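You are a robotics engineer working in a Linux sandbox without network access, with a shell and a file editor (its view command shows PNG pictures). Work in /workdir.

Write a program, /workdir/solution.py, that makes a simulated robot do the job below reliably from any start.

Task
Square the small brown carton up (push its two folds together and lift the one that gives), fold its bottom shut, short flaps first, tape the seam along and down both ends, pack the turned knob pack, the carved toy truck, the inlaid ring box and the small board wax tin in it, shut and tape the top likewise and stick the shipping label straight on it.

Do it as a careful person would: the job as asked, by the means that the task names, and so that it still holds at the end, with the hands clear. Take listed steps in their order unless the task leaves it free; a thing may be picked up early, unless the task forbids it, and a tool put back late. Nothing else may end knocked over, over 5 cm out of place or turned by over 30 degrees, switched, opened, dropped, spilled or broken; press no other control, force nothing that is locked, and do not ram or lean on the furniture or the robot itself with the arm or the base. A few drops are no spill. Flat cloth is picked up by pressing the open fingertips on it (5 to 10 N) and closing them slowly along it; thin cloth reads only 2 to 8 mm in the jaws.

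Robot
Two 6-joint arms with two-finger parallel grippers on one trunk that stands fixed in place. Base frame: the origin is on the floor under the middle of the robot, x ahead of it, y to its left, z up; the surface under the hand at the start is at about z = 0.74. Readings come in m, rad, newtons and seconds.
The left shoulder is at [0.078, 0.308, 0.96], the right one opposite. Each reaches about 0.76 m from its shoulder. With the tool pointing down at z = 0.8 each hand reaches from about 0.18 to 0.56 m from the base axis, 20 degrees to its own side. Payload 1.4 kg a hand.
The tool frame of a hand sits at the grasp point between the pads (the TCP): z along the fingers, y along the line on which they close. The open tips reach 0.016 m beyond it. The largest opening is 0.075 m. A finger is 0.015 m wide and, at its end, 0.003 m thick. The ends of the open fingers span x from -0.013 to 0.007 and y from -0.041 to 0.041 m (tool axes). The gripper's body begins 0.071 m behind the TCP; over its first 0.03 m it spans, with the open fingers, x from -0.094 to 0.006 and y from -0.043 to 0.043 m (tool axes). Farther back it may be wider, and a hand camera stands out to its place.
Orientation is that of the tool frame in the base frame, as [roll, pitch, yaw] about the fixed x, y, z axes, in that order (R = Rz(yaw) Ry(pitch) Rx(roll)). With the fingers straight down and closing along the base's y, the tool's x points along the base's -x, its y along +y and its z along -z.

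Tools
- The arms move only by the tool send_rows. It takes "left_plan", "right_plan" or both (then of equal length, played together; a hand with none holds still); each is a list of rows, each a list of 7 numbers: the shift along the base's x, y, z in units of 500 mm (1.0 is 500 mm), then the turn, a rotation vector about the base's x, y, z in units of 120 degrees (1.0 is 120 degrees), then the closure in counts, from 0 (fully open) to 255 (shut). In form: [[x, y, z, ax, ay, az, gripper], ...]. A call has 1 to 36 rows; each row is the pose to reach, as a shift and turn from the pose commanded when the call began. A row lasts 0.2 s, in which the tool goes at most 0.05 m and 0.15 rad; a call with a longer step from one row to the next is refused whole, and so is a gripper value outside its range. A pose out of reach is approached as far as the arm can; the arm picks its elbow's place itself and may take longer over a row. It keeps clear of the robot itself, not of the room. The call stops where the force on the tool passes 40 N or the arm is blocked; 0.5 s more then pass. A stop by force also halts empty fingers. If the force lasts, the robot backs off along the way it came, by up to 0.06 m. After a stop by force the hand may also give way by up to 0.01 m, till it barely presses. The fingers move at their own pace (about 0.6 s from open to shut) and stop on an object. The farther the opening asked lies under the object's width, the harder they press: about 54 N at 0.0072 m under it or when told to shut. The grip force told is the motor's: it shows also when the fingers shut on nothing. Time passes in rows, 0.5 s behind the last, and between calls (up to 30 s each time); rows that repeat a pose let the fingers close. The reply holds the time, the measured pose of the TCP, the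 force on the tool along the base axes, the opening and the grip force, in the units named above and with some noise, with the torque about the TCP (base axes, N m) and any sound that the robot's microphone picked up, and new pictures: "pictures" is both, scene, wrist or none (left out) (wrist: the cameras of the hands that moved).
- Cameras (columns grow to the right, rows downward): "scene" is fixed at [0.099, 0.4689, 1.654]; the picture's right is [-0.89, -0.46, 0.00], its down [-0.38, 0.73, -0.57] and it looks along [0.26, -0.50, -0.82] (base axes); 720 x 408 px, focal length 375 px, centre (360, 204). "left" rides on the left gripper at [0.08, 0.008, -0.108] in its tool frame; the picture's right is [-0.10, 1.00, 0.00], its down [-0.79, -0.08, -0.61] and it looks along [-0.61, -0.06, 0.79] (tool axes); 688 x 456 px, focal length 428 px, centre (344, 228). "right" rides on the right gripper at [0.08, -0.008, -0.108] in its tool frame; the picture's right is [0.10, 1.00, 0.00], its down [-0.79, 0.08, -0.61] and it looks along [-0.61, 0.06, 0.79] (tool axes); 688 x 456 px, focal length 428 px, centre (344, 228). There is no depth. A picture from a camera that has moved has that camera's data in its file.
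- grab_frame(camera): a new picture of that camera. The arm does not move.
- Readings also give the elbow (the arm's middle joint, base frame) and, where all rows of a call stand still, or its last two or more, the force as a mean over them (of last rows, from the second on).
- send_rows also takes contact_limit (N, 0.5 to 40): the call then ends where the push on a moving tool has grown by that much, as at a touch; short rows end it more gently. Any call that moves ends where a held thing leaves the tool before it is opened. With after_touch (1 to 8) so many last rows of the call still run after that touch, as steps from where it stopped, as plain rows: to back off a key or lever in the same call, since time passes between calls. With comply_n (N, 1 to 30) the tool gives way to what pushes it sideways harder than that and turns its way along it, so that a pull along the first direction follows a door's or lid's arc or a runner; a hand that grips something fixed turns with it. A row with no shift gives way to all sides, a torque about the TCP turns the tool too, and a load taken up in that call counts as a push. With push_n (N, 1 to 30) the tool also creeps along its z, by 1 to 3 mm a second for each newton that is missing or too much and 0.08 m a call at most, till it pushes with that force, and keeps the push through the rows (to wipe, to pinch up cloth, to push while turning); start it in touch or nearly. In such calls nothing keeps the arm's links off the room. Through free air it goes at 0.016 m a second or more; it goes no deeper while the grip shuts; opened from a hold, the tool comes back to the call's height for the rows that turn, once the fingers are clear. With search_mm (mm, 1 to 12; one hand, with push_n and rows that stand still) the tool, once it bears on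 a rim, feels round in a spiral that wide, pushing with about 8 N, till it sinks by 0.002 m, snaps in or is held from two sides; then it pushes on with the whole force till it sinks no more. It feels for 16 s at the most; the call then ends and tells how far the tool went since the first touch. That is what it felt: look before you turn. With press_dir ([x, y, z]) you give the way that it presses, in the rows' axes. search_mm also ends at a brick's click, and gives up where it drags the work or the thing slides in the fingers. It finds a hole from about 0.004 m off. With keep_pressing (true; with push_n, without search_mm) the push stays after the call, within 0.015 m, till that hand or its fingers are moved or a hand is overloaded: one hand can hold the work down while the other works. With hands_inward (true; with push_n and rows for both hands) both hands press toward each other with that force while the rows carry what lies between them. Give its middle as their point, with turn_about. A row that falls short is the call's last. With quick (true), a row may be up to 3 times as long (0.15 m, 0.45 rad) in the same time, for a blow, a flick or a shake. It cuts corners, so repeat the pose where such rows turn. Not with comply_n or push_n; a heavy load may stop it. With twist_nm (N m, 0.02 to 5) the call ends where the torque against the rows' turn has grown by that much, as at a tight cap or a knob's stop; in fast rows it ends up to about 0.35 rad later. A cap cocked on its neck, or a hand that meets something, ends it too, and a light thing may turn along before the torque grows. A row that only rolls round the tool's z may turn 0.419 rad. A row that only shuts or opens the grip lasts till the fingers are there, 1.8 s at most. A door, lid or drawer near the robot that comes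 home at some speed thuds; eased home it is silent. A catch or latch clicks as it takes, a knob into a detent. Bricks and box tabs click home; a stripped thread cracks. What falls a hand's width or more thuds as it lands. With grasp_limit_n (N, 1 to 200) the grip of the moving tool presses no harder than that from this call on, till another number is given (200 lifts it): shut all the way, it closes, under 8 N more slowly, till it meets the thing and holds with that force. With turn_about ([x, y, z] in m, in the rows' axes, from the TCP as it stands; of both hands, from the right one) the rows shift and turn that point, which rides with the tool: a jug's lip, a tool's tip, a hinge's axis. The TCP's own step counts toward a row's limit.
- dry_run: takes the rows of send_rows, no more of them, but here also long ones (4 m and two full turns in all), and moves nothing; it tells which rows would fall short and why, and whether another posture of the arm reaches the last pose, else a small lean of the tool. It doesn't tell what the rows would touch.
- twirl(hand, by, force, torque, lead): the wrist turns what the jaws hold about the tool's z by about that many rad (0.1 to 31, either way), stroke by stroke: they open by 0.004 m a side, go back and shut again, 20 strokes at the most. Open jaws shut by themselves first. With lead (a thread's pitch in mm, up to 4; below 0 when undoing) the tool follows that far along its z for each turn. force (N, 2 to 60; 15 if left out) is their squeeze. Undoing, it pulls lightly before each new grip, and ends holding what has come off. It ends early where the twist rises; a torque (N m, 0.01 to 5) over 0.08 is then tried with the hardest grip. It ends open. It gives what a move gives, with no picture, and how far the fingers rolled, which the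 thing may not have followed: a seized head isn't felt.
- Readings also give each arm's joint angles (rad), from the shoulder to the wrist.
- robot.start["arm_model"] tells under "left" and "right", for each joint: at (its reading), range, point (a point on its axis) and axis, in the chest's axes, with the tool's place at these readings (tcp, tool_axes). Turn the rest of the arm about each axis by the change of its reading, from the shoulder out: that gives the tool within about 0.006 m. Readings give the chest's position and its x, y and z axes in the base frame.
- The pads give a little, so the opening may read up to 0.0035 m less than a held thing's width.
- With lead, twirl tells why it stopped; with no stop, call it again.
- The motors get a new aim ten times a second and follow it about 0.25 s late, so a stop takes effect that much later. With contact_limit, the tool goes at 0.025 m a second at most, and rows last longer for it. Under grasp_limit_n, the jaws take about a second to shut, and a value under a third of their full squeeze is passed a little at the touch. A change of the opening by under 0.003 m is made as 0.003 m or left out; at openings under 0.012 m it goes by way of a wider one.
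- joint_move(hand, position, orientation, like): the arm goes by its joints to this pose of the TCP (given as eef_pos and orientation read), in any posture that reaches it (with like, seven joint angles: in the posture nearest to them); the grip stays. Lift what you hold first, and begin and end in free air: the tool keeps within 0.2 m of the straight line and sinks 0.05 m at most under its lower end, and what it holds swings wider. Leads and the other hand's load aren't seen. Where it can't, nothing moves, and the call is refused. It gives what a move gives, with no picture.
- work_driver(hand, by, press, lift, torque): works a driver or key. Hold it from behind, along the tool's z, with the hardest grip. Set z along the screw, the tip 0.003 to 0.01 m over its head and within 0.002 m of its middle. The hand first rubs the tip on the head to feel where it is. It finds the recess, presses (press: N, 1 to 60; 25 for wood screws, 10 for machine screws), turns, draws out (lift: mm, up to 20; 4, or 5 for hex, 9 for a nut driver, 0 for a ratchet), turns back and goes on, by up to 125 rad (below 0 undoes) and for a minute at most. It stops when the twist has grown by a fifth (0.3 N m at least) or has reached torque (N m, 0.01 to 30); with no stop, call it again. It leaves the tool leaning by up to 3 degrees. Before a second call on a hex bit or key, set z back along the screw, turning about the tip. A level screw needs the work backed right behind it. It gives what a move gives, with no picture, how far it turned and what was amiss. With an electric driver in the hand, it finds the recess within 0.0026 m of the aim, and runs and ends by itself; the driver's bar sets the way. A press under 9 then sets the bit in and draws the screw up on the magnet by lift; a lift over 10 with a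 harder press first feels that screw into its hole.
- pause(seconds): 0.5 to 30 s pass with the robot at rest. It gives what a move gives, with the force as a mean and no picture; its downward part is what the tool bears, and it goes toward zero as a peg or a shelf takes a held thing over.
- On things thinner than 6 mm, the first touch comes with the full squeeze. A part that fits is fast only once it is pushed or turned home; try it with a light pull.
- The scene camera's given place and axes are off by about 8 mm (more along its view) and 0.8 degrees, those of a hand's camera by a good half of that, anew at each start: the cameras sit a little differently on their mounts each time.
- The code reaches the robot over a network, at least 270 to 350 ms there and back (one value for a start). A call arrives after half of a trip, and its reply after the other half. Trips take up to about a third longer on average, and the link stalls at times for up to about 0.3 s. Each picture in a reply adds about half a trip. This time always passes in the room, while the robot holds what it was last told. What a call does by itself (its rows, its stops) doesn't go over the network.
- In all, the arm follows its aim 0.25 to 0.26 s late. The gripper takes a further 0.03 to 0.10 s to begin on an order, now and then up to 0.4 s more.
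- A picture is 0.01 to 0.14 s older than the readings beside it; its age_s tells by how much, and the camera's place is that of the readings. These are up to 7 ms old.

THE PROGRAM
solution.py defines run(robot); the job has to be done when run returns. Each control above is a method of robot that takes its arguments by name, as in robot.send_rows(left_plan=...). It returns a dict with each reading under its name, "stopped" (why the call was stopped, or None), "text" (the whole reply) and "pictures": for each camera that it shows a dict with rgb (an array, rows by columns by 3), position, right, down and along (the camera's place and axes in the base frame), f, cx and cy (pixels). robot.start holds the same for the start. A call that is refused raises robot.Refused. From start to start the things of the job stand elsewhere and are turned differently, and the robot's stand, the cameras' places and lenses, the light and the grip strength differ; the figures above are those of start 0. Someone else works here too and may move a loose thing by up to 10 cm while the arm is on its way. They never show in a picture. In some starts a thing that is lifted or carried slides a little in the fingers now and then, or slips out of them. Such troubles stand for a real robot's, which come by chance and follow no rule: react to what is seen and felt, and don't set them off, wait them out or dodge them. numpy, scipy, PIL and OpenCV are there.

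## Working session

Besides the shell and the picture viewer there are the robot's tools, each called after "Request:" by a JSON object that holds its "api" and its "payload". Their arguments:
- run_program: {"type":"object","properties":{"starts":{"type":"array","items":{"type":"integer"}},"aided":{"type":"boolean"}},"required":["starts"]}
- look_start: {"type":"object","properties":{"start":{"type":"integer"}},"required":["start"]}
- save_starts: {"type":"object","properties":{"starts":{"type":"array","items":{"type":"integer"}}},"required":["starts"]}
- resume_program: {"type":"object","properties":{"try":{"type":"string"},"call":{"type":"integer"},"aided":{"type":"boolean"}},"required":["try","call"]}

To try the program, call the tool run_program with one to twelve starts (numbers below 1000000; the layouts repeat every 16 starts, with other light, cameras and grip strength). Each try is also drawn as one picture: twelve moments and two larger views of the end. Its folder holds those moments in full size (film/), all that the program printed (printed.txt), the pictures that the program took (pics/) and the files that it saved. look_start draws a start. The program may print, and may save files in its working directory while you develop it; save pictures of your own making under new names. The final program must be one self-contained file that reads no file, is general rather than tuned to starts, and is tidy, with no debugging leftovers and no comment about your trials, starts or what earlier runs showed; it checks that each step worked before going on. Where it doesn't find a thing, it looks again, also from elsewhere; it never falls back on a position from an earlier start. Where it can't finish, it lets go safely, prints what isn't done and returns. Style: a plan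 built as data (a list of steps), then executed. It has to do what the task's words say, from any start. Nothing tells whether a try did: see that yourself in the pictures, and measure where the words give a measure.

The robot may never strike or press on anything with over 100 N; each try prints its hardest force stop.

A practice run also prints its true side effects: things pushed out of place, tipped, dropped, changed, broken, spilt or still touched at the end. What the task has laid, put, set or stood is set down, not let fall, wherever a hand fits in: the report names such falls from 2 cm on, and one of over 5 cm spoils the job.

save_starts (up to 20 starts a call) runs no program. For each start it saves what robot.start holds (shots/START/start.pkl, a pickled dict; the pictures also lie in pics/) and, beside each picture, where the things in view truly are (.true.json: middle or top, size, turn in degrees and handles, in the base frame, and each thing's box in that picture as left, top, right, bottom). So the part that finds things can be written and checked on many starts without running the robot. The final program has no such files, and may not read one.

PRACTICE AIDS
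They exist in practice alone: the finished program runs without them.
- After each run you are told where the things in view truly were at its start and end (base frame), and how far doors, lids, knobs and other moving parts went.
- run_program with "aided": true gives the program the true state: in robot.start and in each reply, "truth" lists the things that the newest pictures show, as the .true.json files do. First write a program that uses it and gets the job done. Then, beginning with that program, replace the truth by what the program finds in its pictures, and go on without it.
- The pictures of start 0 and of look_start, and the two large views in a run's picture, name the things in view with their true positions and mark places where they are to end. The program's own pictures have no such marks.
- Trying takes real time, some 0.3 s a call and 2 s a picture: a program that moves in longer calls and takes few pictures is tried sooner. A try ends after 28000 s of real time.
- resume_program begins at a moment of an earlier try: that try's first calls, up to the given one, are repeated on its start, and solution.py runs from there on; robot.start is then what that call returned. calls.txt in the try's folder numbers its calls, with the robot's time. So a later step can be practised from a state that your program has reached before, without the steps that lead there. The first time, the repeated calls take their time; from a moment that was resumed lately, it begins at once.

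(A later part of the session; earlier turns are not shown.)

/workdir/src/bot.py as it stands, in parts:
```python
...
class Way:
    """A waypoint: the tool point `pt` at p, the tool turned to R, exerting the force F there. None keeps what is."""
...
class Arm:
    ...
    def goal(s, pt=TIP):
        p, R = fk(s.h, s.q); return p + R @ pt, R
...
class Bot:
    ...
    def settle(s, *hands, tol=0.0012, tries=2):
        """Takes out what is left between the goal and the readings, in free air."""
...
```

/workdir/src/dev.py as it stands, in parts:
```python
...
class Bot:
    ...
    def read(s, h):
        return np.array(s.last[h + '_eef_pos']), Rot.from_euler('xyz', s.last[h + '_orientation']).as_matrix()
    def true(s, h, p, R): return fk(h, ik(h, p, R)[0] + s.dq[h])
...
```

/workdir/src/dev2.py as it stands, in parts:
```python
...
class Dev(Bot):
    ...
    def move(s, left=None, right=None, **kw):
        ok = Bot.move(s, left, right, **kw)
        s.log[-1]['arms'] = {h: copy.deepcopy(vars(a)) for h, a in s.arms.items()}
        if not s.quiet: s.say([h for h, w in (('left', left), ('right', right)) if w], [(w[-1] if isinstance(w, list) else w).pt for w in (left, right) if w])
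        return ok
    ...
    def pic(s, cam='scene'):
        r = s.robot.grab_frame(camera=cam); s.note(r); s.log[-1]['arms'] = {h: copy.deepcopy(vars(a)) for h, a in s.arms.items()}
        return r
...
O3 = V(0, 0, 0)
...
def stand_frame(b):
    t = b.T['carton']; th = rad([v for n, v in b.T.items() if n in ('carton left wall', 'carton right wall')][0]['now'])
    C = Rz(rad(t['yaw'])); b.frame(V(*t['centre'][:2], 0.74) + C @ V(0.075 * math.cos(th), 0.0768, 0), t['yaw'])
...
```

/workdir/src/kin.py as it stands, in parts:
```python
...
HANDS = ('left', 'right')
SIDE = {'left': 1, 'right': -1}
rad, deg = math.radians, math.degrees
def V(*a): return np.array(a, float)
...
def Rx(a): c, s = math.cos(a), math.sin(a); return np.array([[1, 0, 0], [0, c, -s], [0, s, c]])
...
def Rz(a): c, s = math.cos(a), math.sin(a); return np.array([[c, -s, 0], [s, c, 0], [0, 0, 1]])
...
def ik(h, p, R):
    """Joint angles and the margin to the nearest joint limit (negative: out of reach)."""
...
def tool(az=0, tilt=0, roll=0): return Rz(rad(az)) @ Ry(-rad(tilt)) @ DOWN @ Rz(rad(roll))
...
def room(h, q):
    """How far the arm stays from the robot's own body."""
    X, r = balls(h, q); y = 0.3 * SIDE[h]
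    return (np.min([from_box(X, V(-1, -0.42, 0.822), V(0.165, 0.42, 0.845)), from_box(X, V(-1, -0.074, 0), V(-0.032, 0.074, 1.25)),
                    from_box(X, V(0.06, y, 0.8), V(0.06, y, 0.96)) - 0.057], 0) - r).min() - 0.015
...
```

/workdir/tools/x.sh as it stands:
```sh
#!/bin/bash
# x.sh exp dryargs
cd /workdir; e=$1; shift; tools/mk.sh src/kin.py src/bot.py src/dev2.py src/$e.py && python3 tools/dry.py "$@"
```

```bash
cd /workdir; cat src/dev2.py src/e12.py; cat src/e11.py
```

```text
DQ = {9: {'right': [0.48, -1.35, 1.37, -0.92, 0.66, -3.43], 'left': [-1.55, 0.12, 1.03, 2.88, -0.75, -1.78]},
      15: {'right': [-0.32, 0.36, -1.2, 3.05, 0.37, 0.26], 'left': [-0.85, -0.6, 1.12, 0.04, -0.6, -1.97]}}
import copy
def fmt(v, k=0): return '[' + ' '.join(f'{x:.{k}f}' for x in v) + ']'
class Dev(Bot):
    def __init__(s, robot, start=9, resume=None):
        Bot.__init__(s, robot); s.n = 0; s.log = []; s.C, s.O = np.eye(3), V(0, 0, 0); s.quiet = False
        s.T = {t['name'].replace('small brown ', ''): t for t in robot.start.get('truth', [])}
        for h, a in s.arms.items(): a.dq = np.radians(DQ[start][h]); a.reset()
        if resume:
            s.log = [r for r in pickle.load(open(f'/workdir/runs/{resume[0]}/log.pkl', 'rb')) if r['n'] <= resume[1]]
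            s.n = resume[1]
            for h, a in s.arms.items(): vars(a).update(s.log[-1]['arms'][h]); a.take(robot.start)
            for r in s.log: r['pictures'] = {}
    def note(s, r):
        s.n += 1; r = dict(r); r['n'] = s.n; s.log.append(r)
        if r.get('truth'): s.T = {t['name'].replace('small brown ', ''): t for t in r['truth']}
    def send(s, **kw):
        Bot.send(s, **kw); s.note(s.last)
        if s.last['stopped'] or 'reach' in s.last['text']: print('  NOTE', s.last['stopped'], [l[:150] for l in s.last['text'].split('\n') if 'reach' in l])
    def move(s, left=None, right=None, **kw):
        ok = Bot.move(s, left, right, **kw)
        s.log[-1]['arms'] = {h: copy.deepcopy(vars(a)) for h, a in s.arms.items()}
        if not s.quiet: s.say([h for h, w in (('left', left), ('right', right)) if w], [(w[-1] if isinstance(w, list) else w).pt for w in (left, right) if w])
        return ok
    def say(s, hands=HANDS, pts=(TIP, TIP)):
        o = f'#{s.n}'
        for h, pt in zip(hands, pts):
            a = s.arms[h]; o += f" {h[0]} {fmt(s.C.T @ (a.pose(pt)[0] - s.O) * 1000)} F{fmt(s.C.T @ a.exerts(pt))}" + (f' gap {a.gap*1000:.1f}' if 0.0005 < a.gap < 0.073 else '')
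        print(o, s.state())
    def state(s):
        T = getattr(s, 'T', {})
        o = ' '.join(f"{''.join(w[0] for w in n.split()[1:-1])}{'W' if 'wall' in n else ''}={t['now']:.0f}" for n, t in sorted(T.items()) if 'now' in t and abs(t['now']) >= 0.5 and n != 'carton back wall')
        if 'carton' in T: o += f" c{fmt(V(*T['carton']['centre']) * 1000)} {T['carton']['yaw']:.0f} t{T['carton']['tilt']}"
        return o
    def pic(s, cam='scene'):
        r = s.robot.grab_frame(camera=cam); s.note(r); s.log[-1]['arms'] = {h: copy.deepcopy(vars(a)) for h, a in s.arms.items()}
        return r
    def frame(s, O, yaw): s.O, s.C = V(*O), Rz(rad(yaw))
    def W(s, x, y, z): return s.O + s.C @ V(x, y, z) / 1000
    def F(s, x, y, z): return s.C @ V(x, y, z)
def run(robot):
    b = make(robot)
    try: main(b)
    except Trouble as e: print('TROUBLE', e)
    finally: pickle.dump(b.log, open('log.pkl', 'wb'))
O3 = V(0, 0, 0)
def Free(h, p, R, *a, pt=TIP, **k): return Way(p, ease(h, p, R, pt), *a, pt=pt, **k)
def stand_frame(b):
    t = b.T['carton']; th = rad([v for n, v in b.T.items() if n in ('carton left wall', 'carton right wall')][0]['now'])
    C = Rz(rad(t['yaw'])); b.frame(V(*t['centre'][:2], 0.74) + C @ V(0.075 * math.cos(th), 0.0768, 0), t['yaw'])
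def lean_out(b, h, a, fwd=0): return b.C @ Rx(rad(fwd)) @ Rz(rad(0 if h == 'left' else 180)) @ tool(0, a)
def make(robot): return Dev(robot, 9, ('032_start9', 96))
def main(b):
    W, F = b.W, b.F; stand_frame(b)
    b.move(left=Way(grip=255), hold=3)
    b.move(left=Way(F=(0, 0, -3)), right=Way(grip=120, pt=O3), hold=3)
    b.move(right=Way(W(100, -77, 295), pt=O3))
    stand_frame(b)
    Rn = b.C @ Ry(rad(15)) @ tool(90, 5)
    def near(phi, f):
        a = rad(phi); s = rad(max(phi, 30)); n = max(phi, 30)
        y = -75 + 75 * math.sin(a) - 22 * math.sin(s) - 8 * math.cos(s); z = 176.5 + 75 * math.cos(a) - 22 * math.cos(s) + 4 * math.sin(s)
        G = F(0, f * math.cos(s), -f * math.sin(s))
        return dict(right=Free('right', W(35, y, z), Rn, 255, F=G), left=Way(F=V(-G[0], -G[1], -4)))
    def seq(*L): return {h: [w[h] for w in L] for h in HANDS}
    b.move(right=[Free('right', W(60, -115, 280), Rn, 255, joints=True), near(-12, 0)['right']], hold=1); b.settle('right')
    for a0, a1 in ((0, 15), (15, 30), (30, 45), (45, 60), (60, 90)):
        b.move(**seq(*[near(a, min(a, 15) / 15 * 6) for a in range(a0, a1 + 1, 15)]), step=0.012, hold=1)
    b.pic()
    p0, R0 = b.left.goal(O3); H = W(0, 0, 0) + b.F(0, (b.C.T @ (p0 - b.O))[1], 0.1765)
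    def far(phi, f):
        Q = b.C @ Rx(rad(phi)) @ b.C.T
        return Way(H + Q @ (p0 - H), Q @ R0, pt=O3, F=(0, 0, -f))
    for a in (15, 30, 45, 60):
        b.move(left=far(a, 4), step=0.012, turn=0.06, hold=1)
    b.pic()
def make(robot): return Dev(robot, 9, ('029_start9', 74))
def Free(h, p, R, *a, pt=TIP, **k): return Way(p, ease(h, p, R, pt), *a, pt=pt, **k)
O3 = V(0, 0, 0)
def main(b):
    b.frame((0.358, -0.108, 0.74), -90); W, F = b.W, b.F
    def lean_out(h, a, fwd=0): return b.C @ Rx(rad(fwd)) @ Rz(rad(0 if h == 'left' else 180)) @ tool(0, a)
    def short(h, phi, y, r=55, out=4, f=0):
        a = rad(phi); x = 110 - r * math.sin(a) + (out + 3.5) * math.cos(a); z = 173 + r * math.cos(a) + out * math.sin(a)
        R = b.C @ Ry(-SIDE[h] * rad(np.interp(phi, (0, 110), (25, 10)))) @ tool(90)
        return Free(h, W(-SIDE[h] * x, y, z), R, 255, F=F(SIDE[h] * f * math.cos(a), 0, -f * math.sin(a)))
    def deep(h, phi, f, r=50):
        a = rad(phi); x = 110 - r * math.sin(a) + 5 * math.cos(a); z = 173 + r * math.cos(a) + 4 * math.sin(a)
        return Free(h, W(-SIDE[h] * x, 0, z), lean_out(h, np.interp(phi, (90, 160), (30, 5))), 255, F=F(SIDE[h] * f * math.cos(a), 0, -f * math.sin(a)))
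    b.move(right=Free('right', W(90, 0, 250), lean_out('right', 30), joints=True))
    b.move(right=[deep('right', a, 3) for a in range(75, 136, 15)], step=0.015, hold=1)
    for a in (145, 155, 165):
        b.move(right=deep('right', a, 4), hold=1)
    b.move(right=Way(F=F(3, 0, -2)), hold=15)
    b.move(right=[deep('right', a, 0) for a in range(150, 59, -15)], step=0.015, hold=1)
```

View /workdir/start0/pics/000_scene.png

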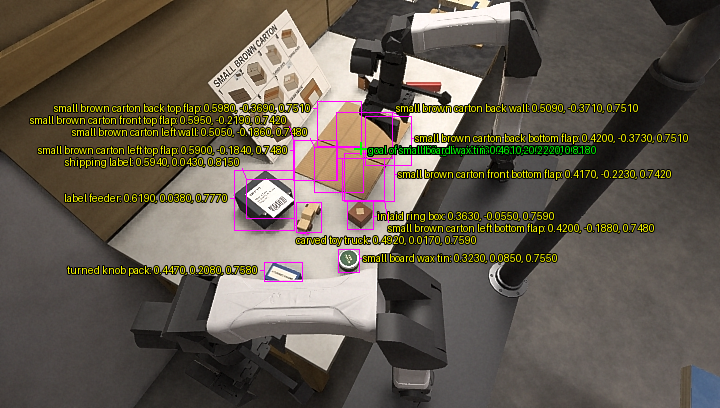

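```bash
cd /workdir; cat runs/033_start9/printed.txt; ls runs/033_start9 runs/033_start9/pics runs/033_start9/film; cat tools/dry.py tools/mk.sh; python3 -c "
import json
d=json.load(open('shots/9/pics/000_scene.true.json'))
for t in d['things']: print(t)
"
```

```text
#97 l [-26 76 227] F[0 1 -1] gap 2.6 bb=-1 bt=1 ft=-1 lb=90 lW=92 rb=84 rW=92 c[285 -103 866] -94 t90
#98 l [-26 76 226] F[1 1 -3] gap 2.6 r [57 -82 234] F[1 -1 2] gap 39.6 bb=-1 bt=1 ft=-1 lb=90 lW=90 rb=84 rW=90 c[286 -94 866] -94 t90
#99 r [102 -79 293] F[-0 0 0] gap 39.6 bb=-1 bt=1 lb=90 lt=1 lW=88 rb=84 rW=88 c[286 -90 867] -95 t90
#100 r [37 -108 231] F[-0 -0 -1] bb=-1 bt=1 ft=-1 lb=90 lt=1 lW=88 rb=84 rW=88 c[286 -90 867] -95 t90
#101 r [34 -109 231] F[0 -0 1] bb=-1 bt=1 ft=-1 lb=90 lt=1 lW=88 rb=84 rW=88 c[286 -90 867] -95 t90
#102 r [34 -108 234] F[-0 -0 -1] bb=-1 bt=1 ft=-1 lb=90 lt=1 lW=88 rb=84 rW=88 c[286 -90 867] -95 t90
#103 l [-20 72 225] F[-0 -4 -4] gap 2.6 r [38 -68 230] F[-1 4 -3] bt=1 fb=20 ft=-1 lb=90 lt=1 lW=89 rb=84 rW=89 c[287 -92 868] -94 t91
#104 l [-20 72 225] F[-0 -4 -4] gap 2.6 r [37 -51 223] F[-1 5 -3] bt=1 fb=34 ft=-1 lb=90 lW=87 rb=84 rW=87 c[288 -88 868] -94 t91
#105 l [-20 75 225] F[-0 -4 -4] gap 2.6 r [39 -49 214] F[-0 5 -4] bt=5 fb=38 ft=-1 lb=90 lW=87 rb=84 rW=87 c[292 -88 866] -94 t90
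#106 l [-21 78 225] F[-1 -3 -3] gap 2.6 r [38 -50 205] F[-0 5 -6] bb=1 bt=7 fb=41 ft=-1 lb=90 lW=88 rb=84 rW=88 c[295 -89 866] -94 t90
#107 l [-22 88 225] F[-1 -2 -3] gap 2.6 r [40 -56 186] F[-1 5 -11] bb=2 fb=47 ft=-4 lb=90 lW=88 rb=84 rW=88 c[304 -90 866] -94 t90
#109 l [-36 71 233] F[-1 -3 -2] gap 2.6 bb=16 bt=10 fb=47 ft=-4 lb=90 lW=88 rb=85 rW=88 c[304 -90 866] -94 t90
#110 l [-38 56 229] F[-1 -3 -2] gap 2.6 bb=31 bt=7 fb=49 ft=-4 lb=90 lW=89 rb=86 rW=89 c[303 -90 866] -94 t90
#111 l [-41 42 222] F[3 0 -5] gap 2.6 bb=44 bt=1 fb=49 ft=-2 lb=90 lW=90 rb=87 rW=90 c[302 -90 866] -92 t89
#112 l [-43 39 236] F[5 2 -6] gap 3.4 bb=44 bt=1 fb=55 ft=-44 lb=90 lt=1 lW=87 rb=89 rW=87 c[331 -93 856] -86 t74
runs/033_start9:
calls.txt
film
film.png
log.pkl
pics
printed.txt
solution.py

runs/033_start9/film:
00_177s.png
01_187s.png
02_187s.png
03_197s.png
04_209s.png
05_209s.png
06_225s.png
07_225s.png
08_236s.png
09_247s.png
10_247s.png
11_247s.png

runs/033_start9/pics:
147_scene.json
147_scene.png
152_scene.json
152_scene.png
# runs solution.py against an ideal robot to catch slips before a real try
import runpy, sys, pickle, numpy as np
from scipy.spatial.transform import Rotation as Rot
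class R:
    Refused=Exception
    def __init__(s,st): s.start=st; s.st=dict(st); s.st['truth']=st.get('truth',[]); s.st['stopped']=None
    def send_rows(s,**k):
        for h in('left','right'):
            if h+'_plan' in k:
                P=np.array(k[h+'_plan']);assert len(P)<=36
                s.st[h+'_eef_pos']=np.array(s.st[h+'_eef_pos'])+P[-1,:3]*0.5
                s.st[h+'_orientation']=(Rot.from_rotvec(P[-1,3:6]*np.radians(120))*Rot.from_euler('xyz',s.st[h+'_orientation'])).as_euler('xyz')
        return dict(s.st,text='')
    def grab_frame(s,**k): return dict(s.st)
    def pause(s,**k): return dict(s.st)
if len(sys.argv)>2: st=[a for a in pickle.load(open(f'/workdir/runs/{sys.argv[1]}/log.pkl','rb')) if a.get('n',-1)<=int(sys.argv[2]) and 'left_eef_pos' in a][-1]
else: st=pickle.load(open(f'/workdir/shots/{sys.argv[1]}/start.pkl','rb'))
import os,io,contextlib; os.chdir('/tmp'); o=io.StringIO()
with contextlib.redirect_stdout(o): runpy.run_path('/workdir/solution.py')['run'](R(st))
L=o.getvalue().split('\n')
print('dry ok' if 'TROUBLE' not in o.getvalue() else '\n'.join(L[-3:]))
#!/bin/bash
cd /workdir; cat "$@" > solution.py; python3 -m py_compile solution.py
{'name': 'small brown carton', 'centre': [0.464, -0.133, 0.742], 'size': [0.22, 0.101, 0.004], 'yaw': -95.0, 'tilt': 0, 'foot_top_z': [0.74, 0.743]}
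{'name': 'turned knob pack', 'centre': [0.32, 0.332, 0.758], 'size': [0.08, 0.048, 0.036], 'yaw': -18.0, 'tilt': 0, 'foot_top_z': [0.74, 0.776], 'box': [135, 155, 181, 196]}
{'name': 'small brown carton inside', 'top': [0.419, -0.129, 0.818], 'size': [0.208, 0.138], 'yaw': -95.0}
{'name': 'carved toy truck', 'centre': [0.323, 0.158, 0.759], 'size': [0.092, 0.044, 0.038], 'yaw': -51.0, 'tilt': 0, 'foot_top_z': [0.74, 0.778], 'box': [204, 202, 252, 229]}
{'name': 'inlaid ring box', 'centre': [0.426, 0.146, 0.759], 'size': [0.052, 0.052, 0.038], 'yaw': -104.0, 'tilt': 0, 'foot_top_z': [0.74, 0.778], 'box': [241, 156, 279, 194]}
{'name': 'small board wax tin', 'centre': [0.573, 0.263, 0.755], 'size': [0.056, 0.056, 0.03], 'yaw': -50.0, 'tilt': 0, 'foot_top_z': [0.74, 0.77], 'box': [238, 77, 266, 106]}
{'name': 'shipping label', 'centre': [0.575, 0.106, 0.815], 'size': [0.076, 0.114, 0.0], 'yaw': -115.0, 'tilt': 0, 'foot_top_z': [0.814, 0.816], 'box': [279, 87, 347, 147]}
{'name': 'small brown carton left bottom flap', 'centre': [0.382, -0.091, 0.748], 'handles': [[0.351, -0.112, 0.749]], 'moves': 'turns', 'axis': [-0.09, -1.0, 0.03], 'pivot': [0.42, -0.094, 0.748], 'now': 0.0, 'shut_open': [90.0, 0.0], 'box': [357, 241, 387, 289]}
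{'name': 'small brown carton front bottom flap', 'centre': [0.375, -0.125, 0.742], 'handles': [[0.349, -0.087, 0.742]], 'moves': 'turns', 'axis': [0.09, 1.0, 0.0], 'pivot': [0.413, -0.129, 0.742], 'now': 0.0, 'shut_open': [90.0, 0.0], 'box': [359, 261, 392, 312]}
{'name': 'small brown carton left wall', 'centre': [0.467, -0.098, 0.748], 'moves': 'turns', 'axis': [-1.0, 0.09, 0.0], 'pivot': [0.46, -0.173, 0.749], 'now': 2.0, 'shut_open': [90.0, 0.0], 'box': [348, 181, 415, 260]}
{'name': 'small brown carton back bottom flap', 'centre': [0.362, -0.274, 0.751], 'handles': [[0.329, -0.307, 0.751]], 'moves': 'turns', 'axis': [-0.09, -1.0, 0.0], 'pivot': [0.4, -0.278, 0.751], 'now': 0.0, 'shut_open': [90.0, 0.0], 'box': [367, 262, 477, 359]}
{'name': 'small brown carton left top flap', 'centre': [0.552, -0.106, 0.748], 'handles': [[0.581, -0.109, 0.748]], 'moves': 'turns', 'axis': [0.09, 1.0, -0.03], 'pivot': [0.514, -0.103, 0.748], 'now': 0.0, 'shut_open': [90.0, 0.0], 'box': [357, 153, 435, 221]}
{'name': 'small brown carton back wall', 'centre': [0.45, -0.283, 0.751], 'moves': 'turns', 'axis': [-1.0, 0.09, 0.0], 'pivot': [0.44, -0.392, 0.749], 'now': 178.0, 'shut_open': [90.0, 0.0], 'box': [387, 221, 507, 327]}
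{'name': 'small brown carton front top flap', 'centre': [0.552, -0.141, 0.742], 'handles': [[0.582, -0.144, 0.742]], 'moves': 'turns', 'axis': [-0.09, -1.0, 0.0], 'pivot': [0.514, -0.138, 0.742], 'now': 0.0, 'shut_open': [90.0, 0.0], 'box': [379, 153, 438, 221]}
{'name': 'label feeder', 'centre': [0.599, 0.095, 0.777], 'size': [0.12, 0.118, 0.075], 'yaw': -115.0, 'tilt': 0, 'foot_top_z': [0.74, 0.815], 'box': [285, 72, 364, 156]}
{'name': 'small brown carton back top flap', 'centre': [0.538, -0.291, 0.751], 'handles': [[0.568, -0.293, 0.751]], 'moves': 'turns', 'axis': [0.09, 1.0, 0.0], 'pivot': [0.5, -0.287, 0.751], 'now': 0.0, 'shut_open': [90.0, 0.0], 'box': [418, 193, 525, 284]}
```

View /workdir/pics/lay.png

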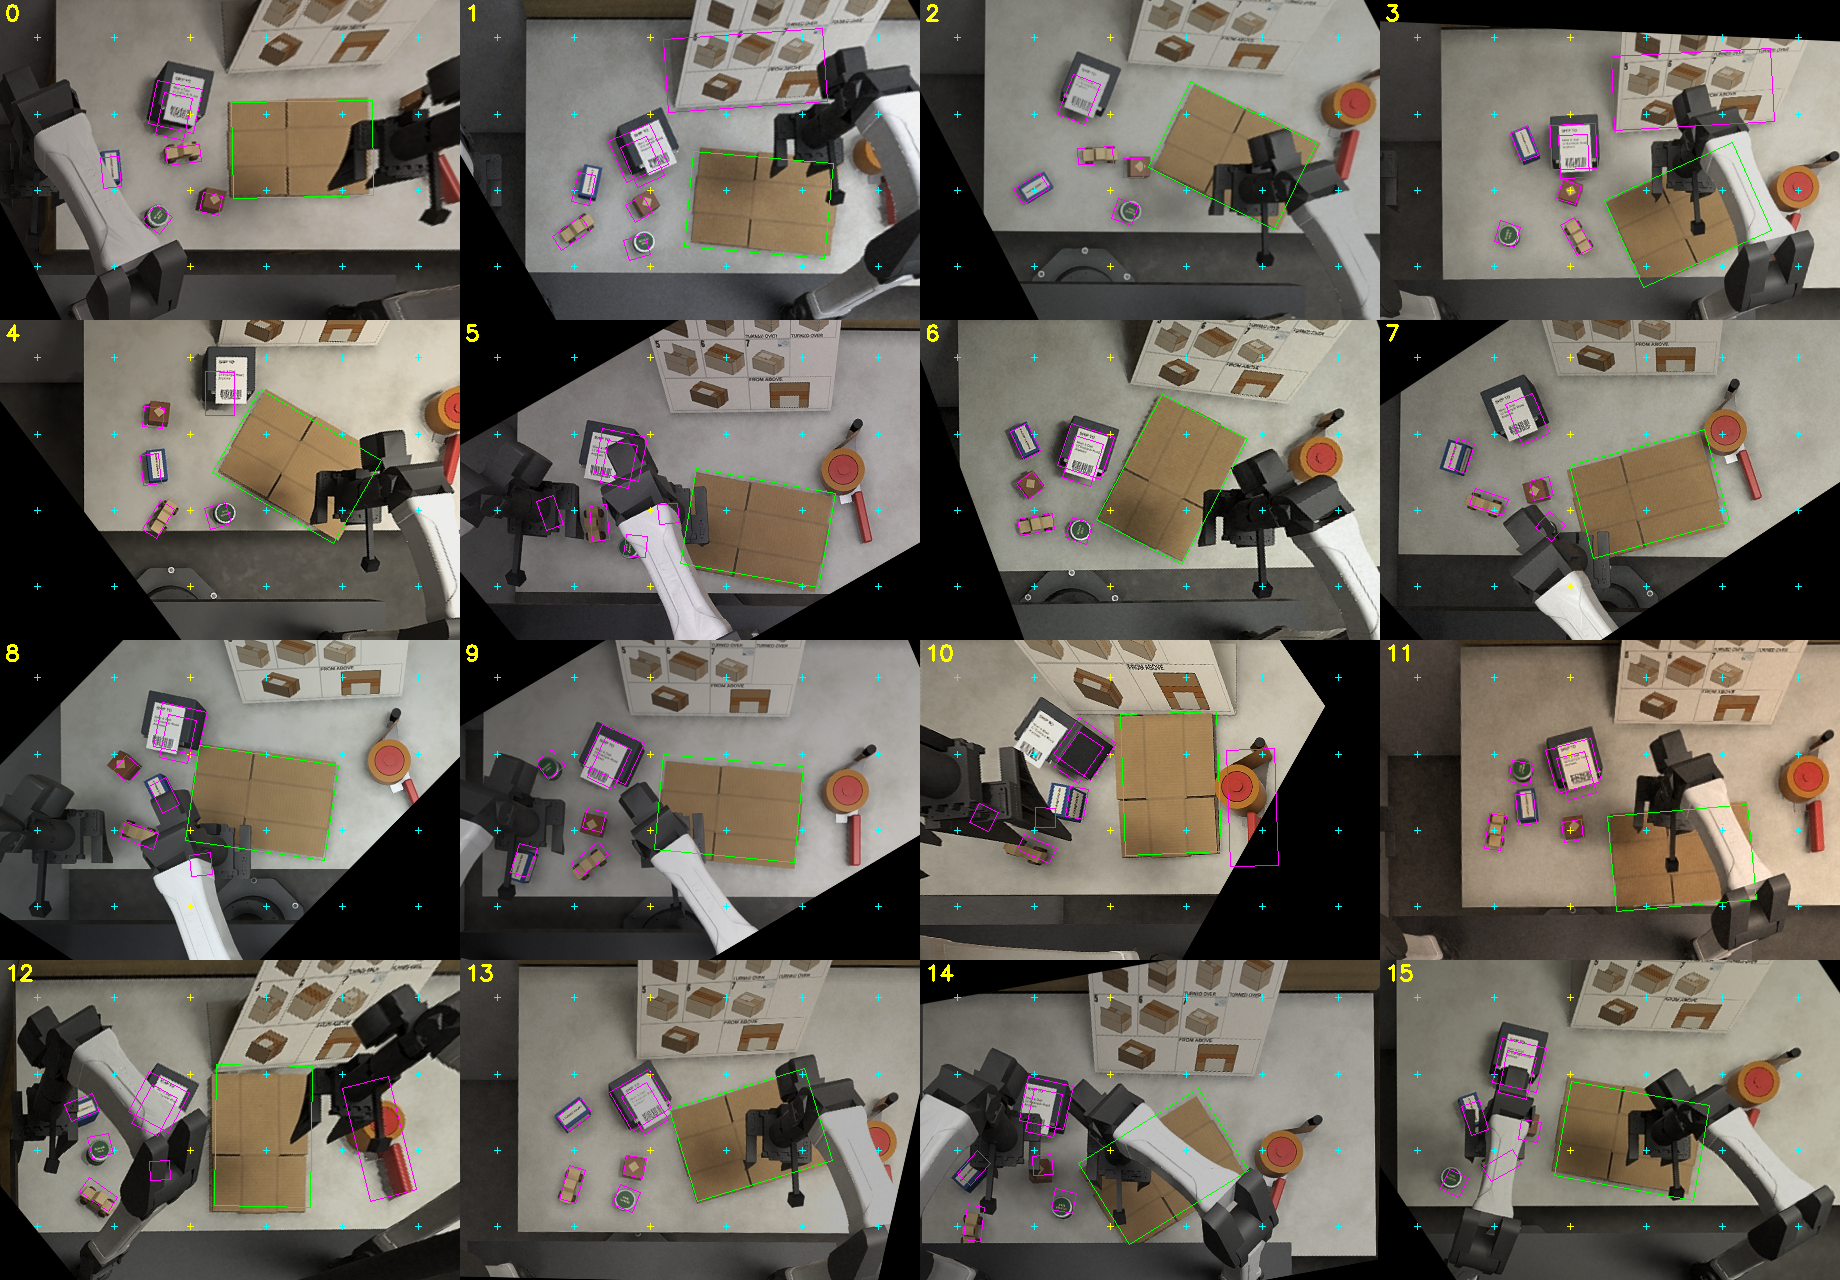

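```bash
cd /workdir; cat tools/crop.py tools/sheet.py; python3 tools/sheet.py pics/a.png 2 1.2 runs/033_start9/pics/147_scene.png runs/033_start9/pics/152_scene.png runs/033_start9/film/05_209s.png runs/033_start9/film/11_247s.png; ls pics | head -80
```

```text
import sys
from PIL import Image, ImageDraw
# crop.py cols scale x0 y0 x1 y1 files...
cols, sc = int(sys.argv[1]), float(sys.argv[2]); box = tuple(map(int, sys.argv[3:7])); fs = sys.argv[7:]
ims = [Image.open(f).convert('RGB').crop(box) for f in fs]
ims = [i.resize((int(i.width*sc), int(i.height*sc)), Image.LANCZOS) for i in ims]
w, h = ims[0].size
W = Image.new('RGB', (w*cols, h*((len(ims)+cols-1)//cols)))
for k, i in enumerate(ims):
    ImageDraw.Draw(i).text((3, 3), fs[k].split('/')[-1], fill=(255, 0, 255))
    W.paste(i, (k % cols*w, k//cols*h))
W.save('/workdir/pics/a.png')
import sys
from PIL import Image, ImageDraw
# sheet.py out cols scale files...
out, cols, sc = sys.argv[1], int(sys.argv[2]), float(sys.argv[3])
ims = [Image.open(f).convert('RGB') for f in sys.argv[4:]]
ims = [i.resize((int(i.width*sc), int(i.height*sc)), Image.LANCZOS) for i in ims]
w = max(i.width for i in ims); h = max(i.height for i in ims)
W = Image.new('RGB', (w*cols, h*((len(ims)+cols-1)//cols)))
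for k, i in enumerate(ims):
    ImageDraw.Draw(i).text((3, 3), sys.argv[4+k].split('/')[-1], fill=(255, 255, 0))
    W.paste(i, (k % cols*w, k//cols*h))
W.save(out)
a.png
all0.png
all1.png
b.png
lay.png
```

View /workdir/pics/a.png

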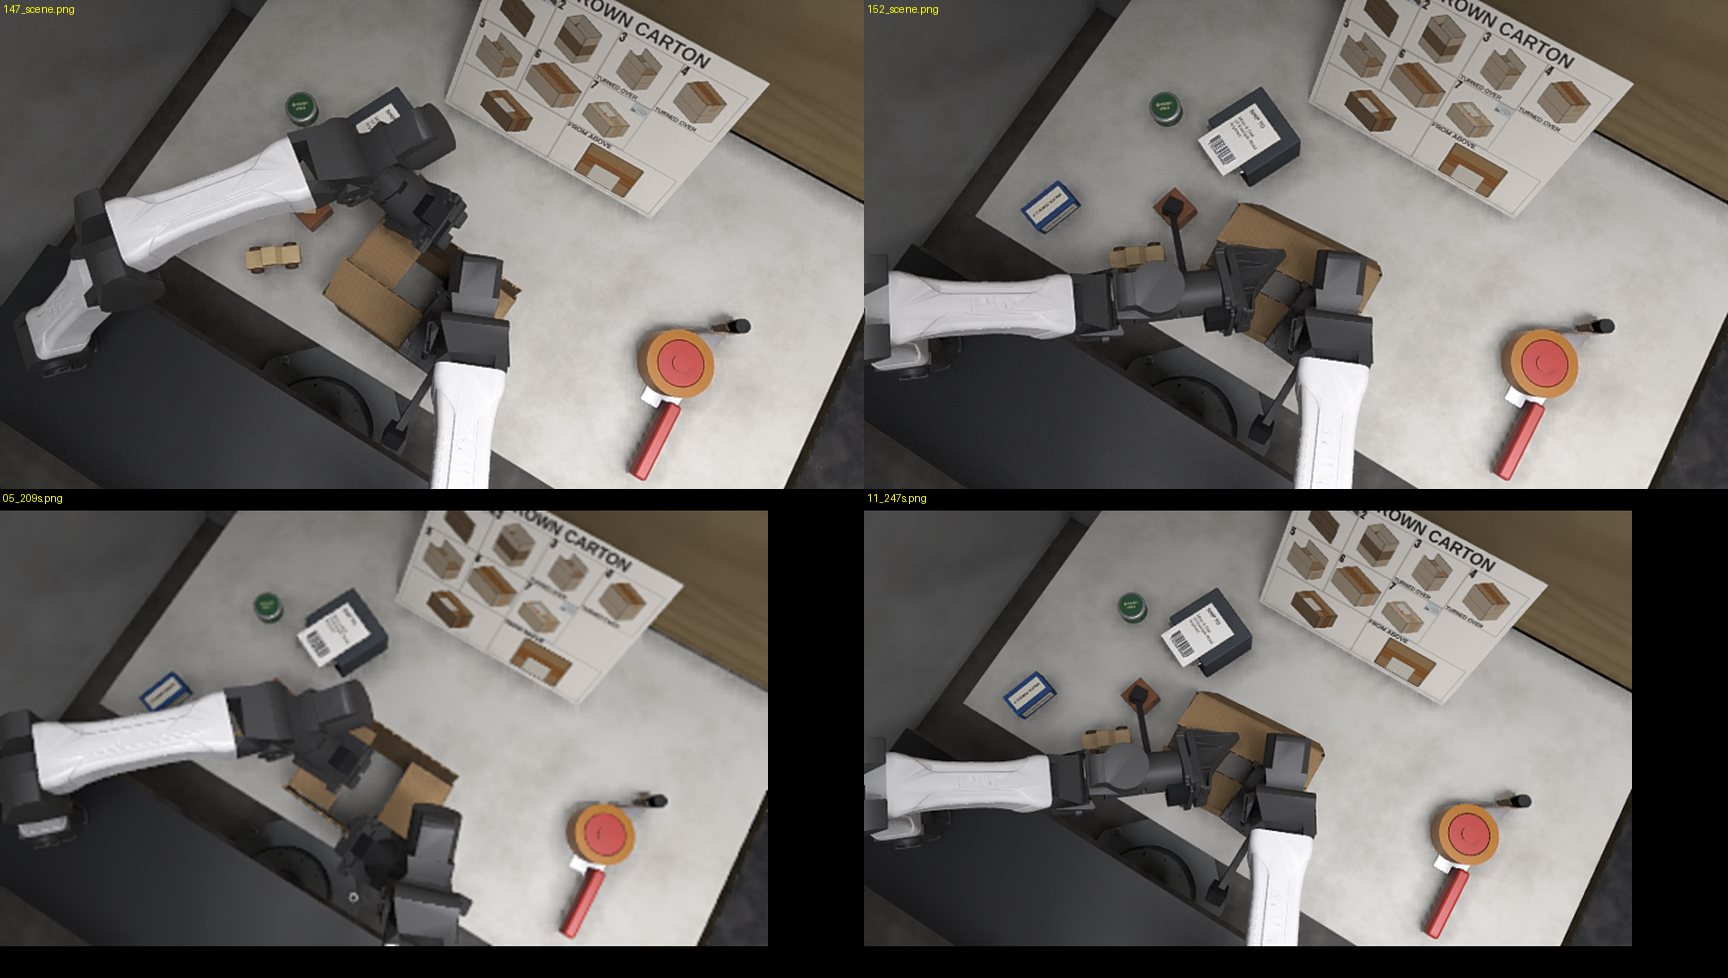

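```bash
cd /workdir; cat > /tmp/f1.py <<'E'
exec(open('src/kin.py').read())
def lean_out(C,h,a,fwd=0): return C @ Rx(rad(fwd)) @ Rz(rad(0 if h == 'left' else 180)) @ tool(0, a)
C=Rz(rad(-90))
for rim in (0.1765,0.105):
  for cx in (0.33,0.38,0.43):
    for cy in (-0.1,):
      print('rim',rim,'c',cx,cy)
      for h in HANDS:
        for s in (1,-1): # far, near
          o=f'  {h:5s} {"far " if s>0 else "near"}'
          for a in (45,60,75,90):
            m=[];r=[]
            for phi in range(0,81,10):
                R=lean_out(C,h,a,s*phi); p=V(cx,cy,0.74)+C@V(-SIDE[h]*0.102,s*(0.0768-0.048*math.sin(rad(phi))),rim+0.048*math.cos(rad(phi)))
                q,mm=ik(h,p,R); m.append(mm); r.append(room(h,q))
            ok=[phi for phi,x,y in zip(range(0,81,10),m,r) if x>0.06 and y>0]
            o+=f' | {a}: '+''.join('#' if x>0.06 and y>0 else 'j' if x<=0.06 else 'c' for x,y in zip(m,r))
          print(o)
E
python3 /tmp/f1.py
```

```text
rim 0.1765 c 0.33 -0.1
  left  far  | 45: ######### | 60: ########j | 75: ########j | 90: #######jj
  left  near | 45: ######jjj | 60: ######### | 75: ######### | 90: #######jj
  right far  | 45: #######jj | 60: ########j | 75: jjjjjjjjj | 90: jjjjjjjjj
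  right near | 45: ###jjjjjj | 60: ##jjjjjjj | 75: jjjjjjjjj | 90: jjjjjjjjj
rim 0.1765 c 0.38 -0.1
  left  far  | 45: ######### | 60: ######### | 75: ######### | 90: ########j
  left  near | 45: #####jjjj | 60: ########j | 75: ######### | 90: #########
  right far  | 45: ########j | 60: ######### | 75: jjjjjjjjj | 90: jjjjjjjjj
  right near | 45: ###jjjjjj | 60: ##jjjjjjj | 75: jjjjjjjjj | 90: jjjjjjjjj
rim 0.1765 c 0.43 -0.1
  left  far  | 45: ######### | 60: ######### | 75: ######### | 90: #########
  left  near | 45: ####jjjjj | 60: ######jjj | 75: ########j | 90: #########
  right far  | 45: ######### | 60: ######### | 75: jjjjjjjj# | 90: jjjjjjjjj
  right near | 45: ##jjjjjjj | 60: ##jjjjjjj | 75: jjjjjjjjj | 90: jjjjjjjjj
rim 0.105 c 0.33 -0.1
  left  far  | 45: ########j | 60: #######jj | 75: ######jjj | 90: ###jjjjjj
  left  near | 45: #######jj | 60: ######### | 75: ######### | 90: jjjjjjjjj
  right far  | 45: ######jjj | 60: #######jj | 75: jjjjjjjjj | 90: jjjjjjjjj
  right near | 45: #####jjjj | 60: #####jjjj | 75: jjjjjjjjj | 90: jjjjjjjjj
rim 0.105 c 0.38 -0.1
  left  far  | 45: ########j | 60: ########j | 75: #######jj | 90: #####jjjj
  left  near | 45: ######jjj | 60: ########j | 75: ######### | 90: jjjjjjjjj
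  right far  | 45: #######jj | 60: ########j | 75: jjjjjjjjj | 90: jjjjjjjjj
  right near | 45: ####jjjjj | 60: ####jjjjj | 75: jjjjjjjjj | 90: jjjjjjjjj
rim 0.105 c 0.43 -0.1
  left  far  | 45: ########j | 60: ########j | 75: ########j | 90: #######jj
  left  near | 45: #####jjjj | 60: #######jj | 75: ########j | 90: j########
  right far  | 45: ########j | 60: ########j | 75: #jjjjjjj# | 90: jjjjjjjjj
  right near | 45: ###jjjjjj | 60: ###jjjjjj | 75: jjjjjjjjj | 90: jjjjjjjjj
```

```bash
cd /workdir; cat > src/e13.py <<'E'
def make(robot): return Dev(robot, 9, ('032_start9', 96))
def main(b):
    W, F = b.W, b.F; stand_frame(b)
    b.move(left=Way(b.left.goal(O3)[0] + V(0, 0, 0.06), pt=O3), right=Way(grip=120, pt=O3), hold=2)
    b.move(right=Way(W(100, -77, 295), pt=O3))
    stand_frame(b); H = 176.5
    def at(h, phi, back=0, f=0, grip=None, **k):
        s, a, x, r = (-1, 75, -100, 45) if h == 'left' else (1, 58, 100, 54)
        R = lean_out(b, h, a, s * phi); p = W(x, s * (76.8 - r * math.sin(rad(phi))), H + r * math.cos(rad(phi)))
        return Way(p - R[:, 2] * back / 1000, R, grip, F=(0, 0, -f), pt=O3, **k)
    b.move(left=Way(W(-150, 0, 300), lean_out(b, 'left', 60), pt=O3, joints=True), right=Way(W(140, 0, 300), lean_out(b, 'right', 45), pt=O3, joints=True))
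    b.move(**{h: at(h, 0, 45, grip=120, joints=True) for h in HANDS}, hold=1); b.settle(*HANDS)
    b.move(**{h: at(h, 0) for h in HANDS}, hold=1); b.settle(*HANDS)
    b.move(**{h: Way(grip=255, pt=O3) for h in HANDS}, hold=4)
    for l, r in ((15, 15), (30, 30), (45, 35), (65, 35), (82, 35), (82, 55), (82, 70)):
        b.move(left=[at('left', (l + l0) / 2 if 'l0' in dir() else l / 2, f=2), at('left', l, f=2)], right=at('right', r, f=2), step=0.012, turn=0.08, hold=1); l0 = l
    b.move(left=Way(pt=O3, F=(0, 0, -2)), hold=15)
    b.pic()
    b.move(right=[at('right', a) for a in (55, 42)], step=0.012, turn=0.08)
    b.move(right=at('right', 42, grip=200), hold=2)
    b.move(right=at('right', 42, 60))
    b.move(left=[at('left', a) for a in (65, 50)], step=0.012, turn=0.08)
    b.move(left=at('left', 50, grip=200), hold=2)
    b.move(left=at('left', 50, 60))
    b.pic()
E
tools/x.sh e13 032_start9 96
```

```text
#98 r [96 -69 305] F[-1 -0 -5] gap 2.6 bb=-1 bt=1 ft=-1 lb=90 lW=92 rb=84 rW=92 c[285 -103 866] -93 t90
TROUBLE the right arm cannot reach [ 0.355 -0.244  1.04 ] [-0.1   0.1   1.55  1.54  0.79 -1.64]
```

```bash
cd /workdir; sed -i "s/right=Way(W(140, 0, 300), lean_out(b, 'right', 45), pt=O3, joints=True)/right=Free('right', W(130, 30, 295), lean_out(b, 'right', 45), pt=O3, joints=True)/" src/e13.py; tools/x.sh e13 032_start9 96
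```

```text
dry ok
```

Request:
{"api": "resume_program", "payload": {"try": "032_start9", "call": 96, "aided": true}}

```text
start 9: the program ran to its end; ended at 271 s after 26 calls; force stops 0; side effects: none; picture: runs/034_start9/film.png
truly, at the start (base frame, m): small brown carton middle [0.464, -0.133, 0.742], turned -95.0 degrees; turned knob pack middle [0.32, 0.332, 0.758], turned -18.0 degrees; small brown carton inside top [0.419, -0.129, 0.818], turned -95.0 degrees; carved toy truck middle [0.323, 0.158, 0.759], turned -51.0 degrees; inlaid ring box middle [0.426, 0.146, 0.759], turned -104.0 degrees; small board wax tin middle [0.573, 0.263, 0.755], turned -50.0 degrees; shipping label middle [0.575, 0.106, 0.815], turned -115.0 degrees; small brown carton left bottom flap middle [0.382, -0.091, 0.748], turned to 0.0 degrees (shut 90.0, open 0.0); small brown carton front bottom flap middle [0.375, -0.125, 0.742], turned to 0.0 degrees (shut 90.0, open 0.0); small brown carton left wall middle [0.467, -0.098, 0.748], turned to 2.0 degrees (shut 90.0, open 0.0); small brown carton back bottom flap middle [0.362, -0.274, 0.751], turned to 0.0 degrees (shut 90.0, open 0.0); small brown carton left top flap middle [0.552, -0.106, 0.748], turned to 0.0 degrees (shut 90.0, open 0.0); small brown carton back wall middle [0.45, -0.283, 0.751], turned to 178.0 degrees (shut 90.0, open 0.0); small brown carton front top flap middle [0.552, -0.141, 0.742], turned to 0.0 degrees (shut 90.0, open 0.0); label feeder middle [0.599, 0.095, 0.777], turned -115.0 degrees; small brown carton back top flap middle [0.538, -0.291, 0.751], turned to 0.0 degrees (shut 90.0, open 0.0)
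truly, at the end (base frame, m): small brown carton middle [0.288, -0.104, 0.866], turned -94.0 degrees; turned knob pack middle [0.32, 0.332, 0.758], turned -18.0 degrees; small brown carton inside top [0.365, -0.108, 0.911], turned -94.0 degrees; carved toy truck middle [0.323, 0.158, 0.759], turned -51.0 degrees; inlaid ring box middle [0.426, 0.146, 0.759], turned -104.0 degrees; small board wax tin middle [0.573, 0.263, 0.755], turned -50.0 degrees; shipping label middle [0.575, 0.106, 0.815], turned -115.0 degrees; small brown carton left bottom flap middle [0.369, -0.036, 0.913], turned to 89.9 degrees (shut 90.0, open 0.0); small brown carton right bottom flap middle [0.36, -0.183, 0.915], turned to 86.7 degrees (shut 90.0, open 0.0); small brown carton left wall middle [0.372, 0.002, 0.866], turned to 89.1 degrees (shut 90.0, open 0.0); small brown carton right wall middle [0.357, -0.221, 0.866], turned to 89.1 degrees (shut 90.0, open 0.0); small brown carton back bottom flap middle [0.418, -0.114, 0.947], turned to 37.4 degrees (shut 90.0, open 0.0); small brown carton front bottom flap middle [0.316, -0.105, 0.943], turned to 46.7 degrees (shut 90.0, open 0.0); small brown carton back wall middle [0.441, -0.116, 0.866], turned to 90.9 degrees (shut 90.0, open 0.0); small brown carton right top flap middle [0.357, -0.221, 0.782], turned to 0.0 degrees (shut 90.0, open 0.0); label feeder middle [0.599, 0.095, 0.777], turned -115.0 degrees
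truly, parts that move: small brown carton left bottom flap turns from 90 (shut) to 0 (open) degrees: 0 at the start, 0 to 90.2 on the way, 89.9 at the end; small brown carton front bottom flap turns from 90 (shut) to 0 (open) degrees: 0 at the start, -0.1 to 80.2 on the way, 46.7 at the end; small brown carton left wall turns from 90 (shut) to 0 (open) degrees: 2 at the start, 2 to 92.3 on the way, 89.1 at the end; small brown carton back bottom flap turns from 90 (shut) to 0 (open) degrees: 0 at the start, -1.4 to 67.7 on the way, 37.4 at the end; small brown carton left top flap turns from 90 (shut) to 0 (open) degrees: 0 at the start, 0 to 0 on the way, 0 at the end; small brown carton back wall turns from 90 (shut) to 0 (open) degrees: 178 at the start, 87.7 to 178 on the way, 90.9 at the end; small brown carton front top flap turns from 90 (shut) to 0 (open) degrees: 0 at the start, 0 to 0 on the way, 0 at the end; small brown carton back top flap turns from 90 (shut) to 0 (open) degrees: 0 at the start, 0 to 1.2 on the way, 1.2 at the end
6] -93 t90
#100 l [-141 -79 238] F[-4 -1 2] gap 40.1 r [139 76 255] F[-0 0 0] gap 39.6 bb=-1 bt=1 lb=90 lW=92 rb=84 rW=92 c[285 -103 866] -93 t90
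#101 l [-125 -81 235] F[-5 -1 2] gap 40.1 r [124 77 247] F[-1 0 -0] gap 39.6 bb=-1 bt=1 lb=90 lW=92 rb=84 rW=92 c[285 -103 866] -93 t90
#102 l [-127 -77 230] F[-4 -1 2] gap 40.1 bb=-1 bt=1 lb=90 lW=92 rb=84 rW=92 c[285 -103 866] -93 t90
#103 l [-96 -79 229] F[-5 -1 3] gap 40.1 r [100 77 230] F[-0 0 -0] gap 39.6 bb=-1 bt=1 lb=90 lW=92 rb=84 rW=92 c[285 -103 866] -93 t90
#104 l [-82 -79 218] F[-6 -1 3] gap 40.1 bb=-1 bt=1 lb=90 lW=92 rb=84 rW=92 c[285 -103 866] -93 t90
#105 l [-85 -76 218] F[-5 -1 4] gap 40.1 bb=-1 bt=1 lb=90 lW=92 rb=84 rW=92 c[285 -103 866] -93 t90
#106 l [-100 -75 222] F[-5 -1 3] gap 2.4 r [100 78 230] F[0 -1 0] gap 2.6 bt=1 lb=90 lW=92 rb=84 rW=92 c[291 -102 867] -94 t90
#107 l [-100 -70 220] F[-3 -0 0] gap 2.6 r [100 63 227] F[-0 0 -2] gap 2.6 bb=13 fb=15 lb=90 lW=91 rb=84 rW=91 c[286 -102 867] -94 t90
#108 l [-99 -60 215] F[-3 -0 -1] gap 2.6 r [103 50 221] F[-1 0 -3] gap 2.6 bb=29 bt=1 fb=30 lb=90 lW=90 rb=85 rW=90 c[287 -103 867] -94 t90
#109 l [-97 -50 208] F[-4 -1 -1] gap 2.6 r [103 47 219] F[-2 2 -3] gap 2.6 bb=33 fb=44 lb=90 lW=92 rb=88 rW=92 c[287 -106 867] -94 t90
#110 l [-95 -42 196] F[-3 1 -1] gap 2.6 r [103 47 219] F[-2 2 -3] gap 2.6 bb=33 bt=0 fb=63 lb=90 lW=92 rb=89 rW=92 c[287 -107 867] -94 t90
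#111 l [-96 -38 184] F[1 4 9] gap 2.6 r [103 46 219] F[-2 1 -3] gap 2.6 bb=34 fb=79 lb=90 lW=92 rb=89 rW=92 c[287 -107 867] -94 t90
#112 l [-96 -38 185] F[1 4 10] gap 2.6 r [103 33 206] F[-2 1 -2] gap 2.6 bb=53 fb=79 lb=90 lW=92 rb=89 rW=92 c[287 -106 867] -94 t90
#113 l [-99 -38 184] F[2 4 10] gap 2.4 r [104 28 195] F[-2 2 -1] gap 2.9 bb=67 bt=1 fb=80 lb=90 lW=91 rb=89 rW=91 c[288 -104 867] -94 t90
#114 l [-99 -38 184] F[3 4 10] gap 2.6 bb=68 bt=1 fb=80 lb=90 lW=90 rb=89 rW=90 c[288 -103 867] -94 t90
#116 r [103 42 215] F[-1 1 -0] gap 2.6 bb=41 fb=80 lb=90 lW=90 rb=89 rW=90 c[287 -103 868] -94 t90
#117 r [103 43 216] F[-1 0 -0] gap 16.6 bb=38 fb=80 lb=90 lW=90 rb=89 rW=90 c[287 -103 868] -94 t90
#118 r [153 20 238] F[-0 0 0] gap 16.6 bb=38 fb=80 lb=90 lW=90 rb=89 rW=90 c[287 -103 868] -94 t91
#119 l [-96 -46 210] F[-3 1 1] gap 2.6 bb=38 fb=50 lb=90 lW=89 rb=87 rW=89 c[289 -104 871] -94 t91
#120 l [-97 -47 210] F[-2 1 1] gap 16.6 bb=37 fb=47 lb=90 lW=89 rb=87 rW=89 c[288 -104 866] -94 t90
#121 l [-156 -34 220] F[-5 -5 0] gap 16.6 bb=37 fb=47 lb=90 lW=89 rb=87 rW=89 c[288 -104 866] -94 t90
```

```bash
cd /workdir; ls runs; for r in runs/0{0,1}*; do echo $r $(ls $r/pics 2>/dev/null | wc -l) $(grep -c gun $r/solution.py); done | awk '$3>0'; grep -l -i gun src/*.py
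```

```text
002_start7
003_start7
004_start15
004_start9
005_start15
005_start9
006_start9
007_start9
008_start9
009_start9
010_start9
011_start9
012_start25
012_start3
012_start9
013_start9
014_start9
015_start9
016_start9
017_start9
018_start9
019_start9
020_start9
021_start9
022_start9
023_start9
024_start9
025_start9
026_start9
027_start9
028_start9
029_start9
030_start9
031_start9
032_start9
033_start9
034_start9
runs/003_start7 24 2
runs/006_start9 36 2
runs/007_start9 32 10
runs/008_start9 10 3
runs/009_start9 4 3
runs/010_start9 14 1
runs/011_start9 4 1
src/dev.py
src/e1.py
src/e4.py
src/e5.pygrep: runs/002_start7/solution.py: No such file or directory
```

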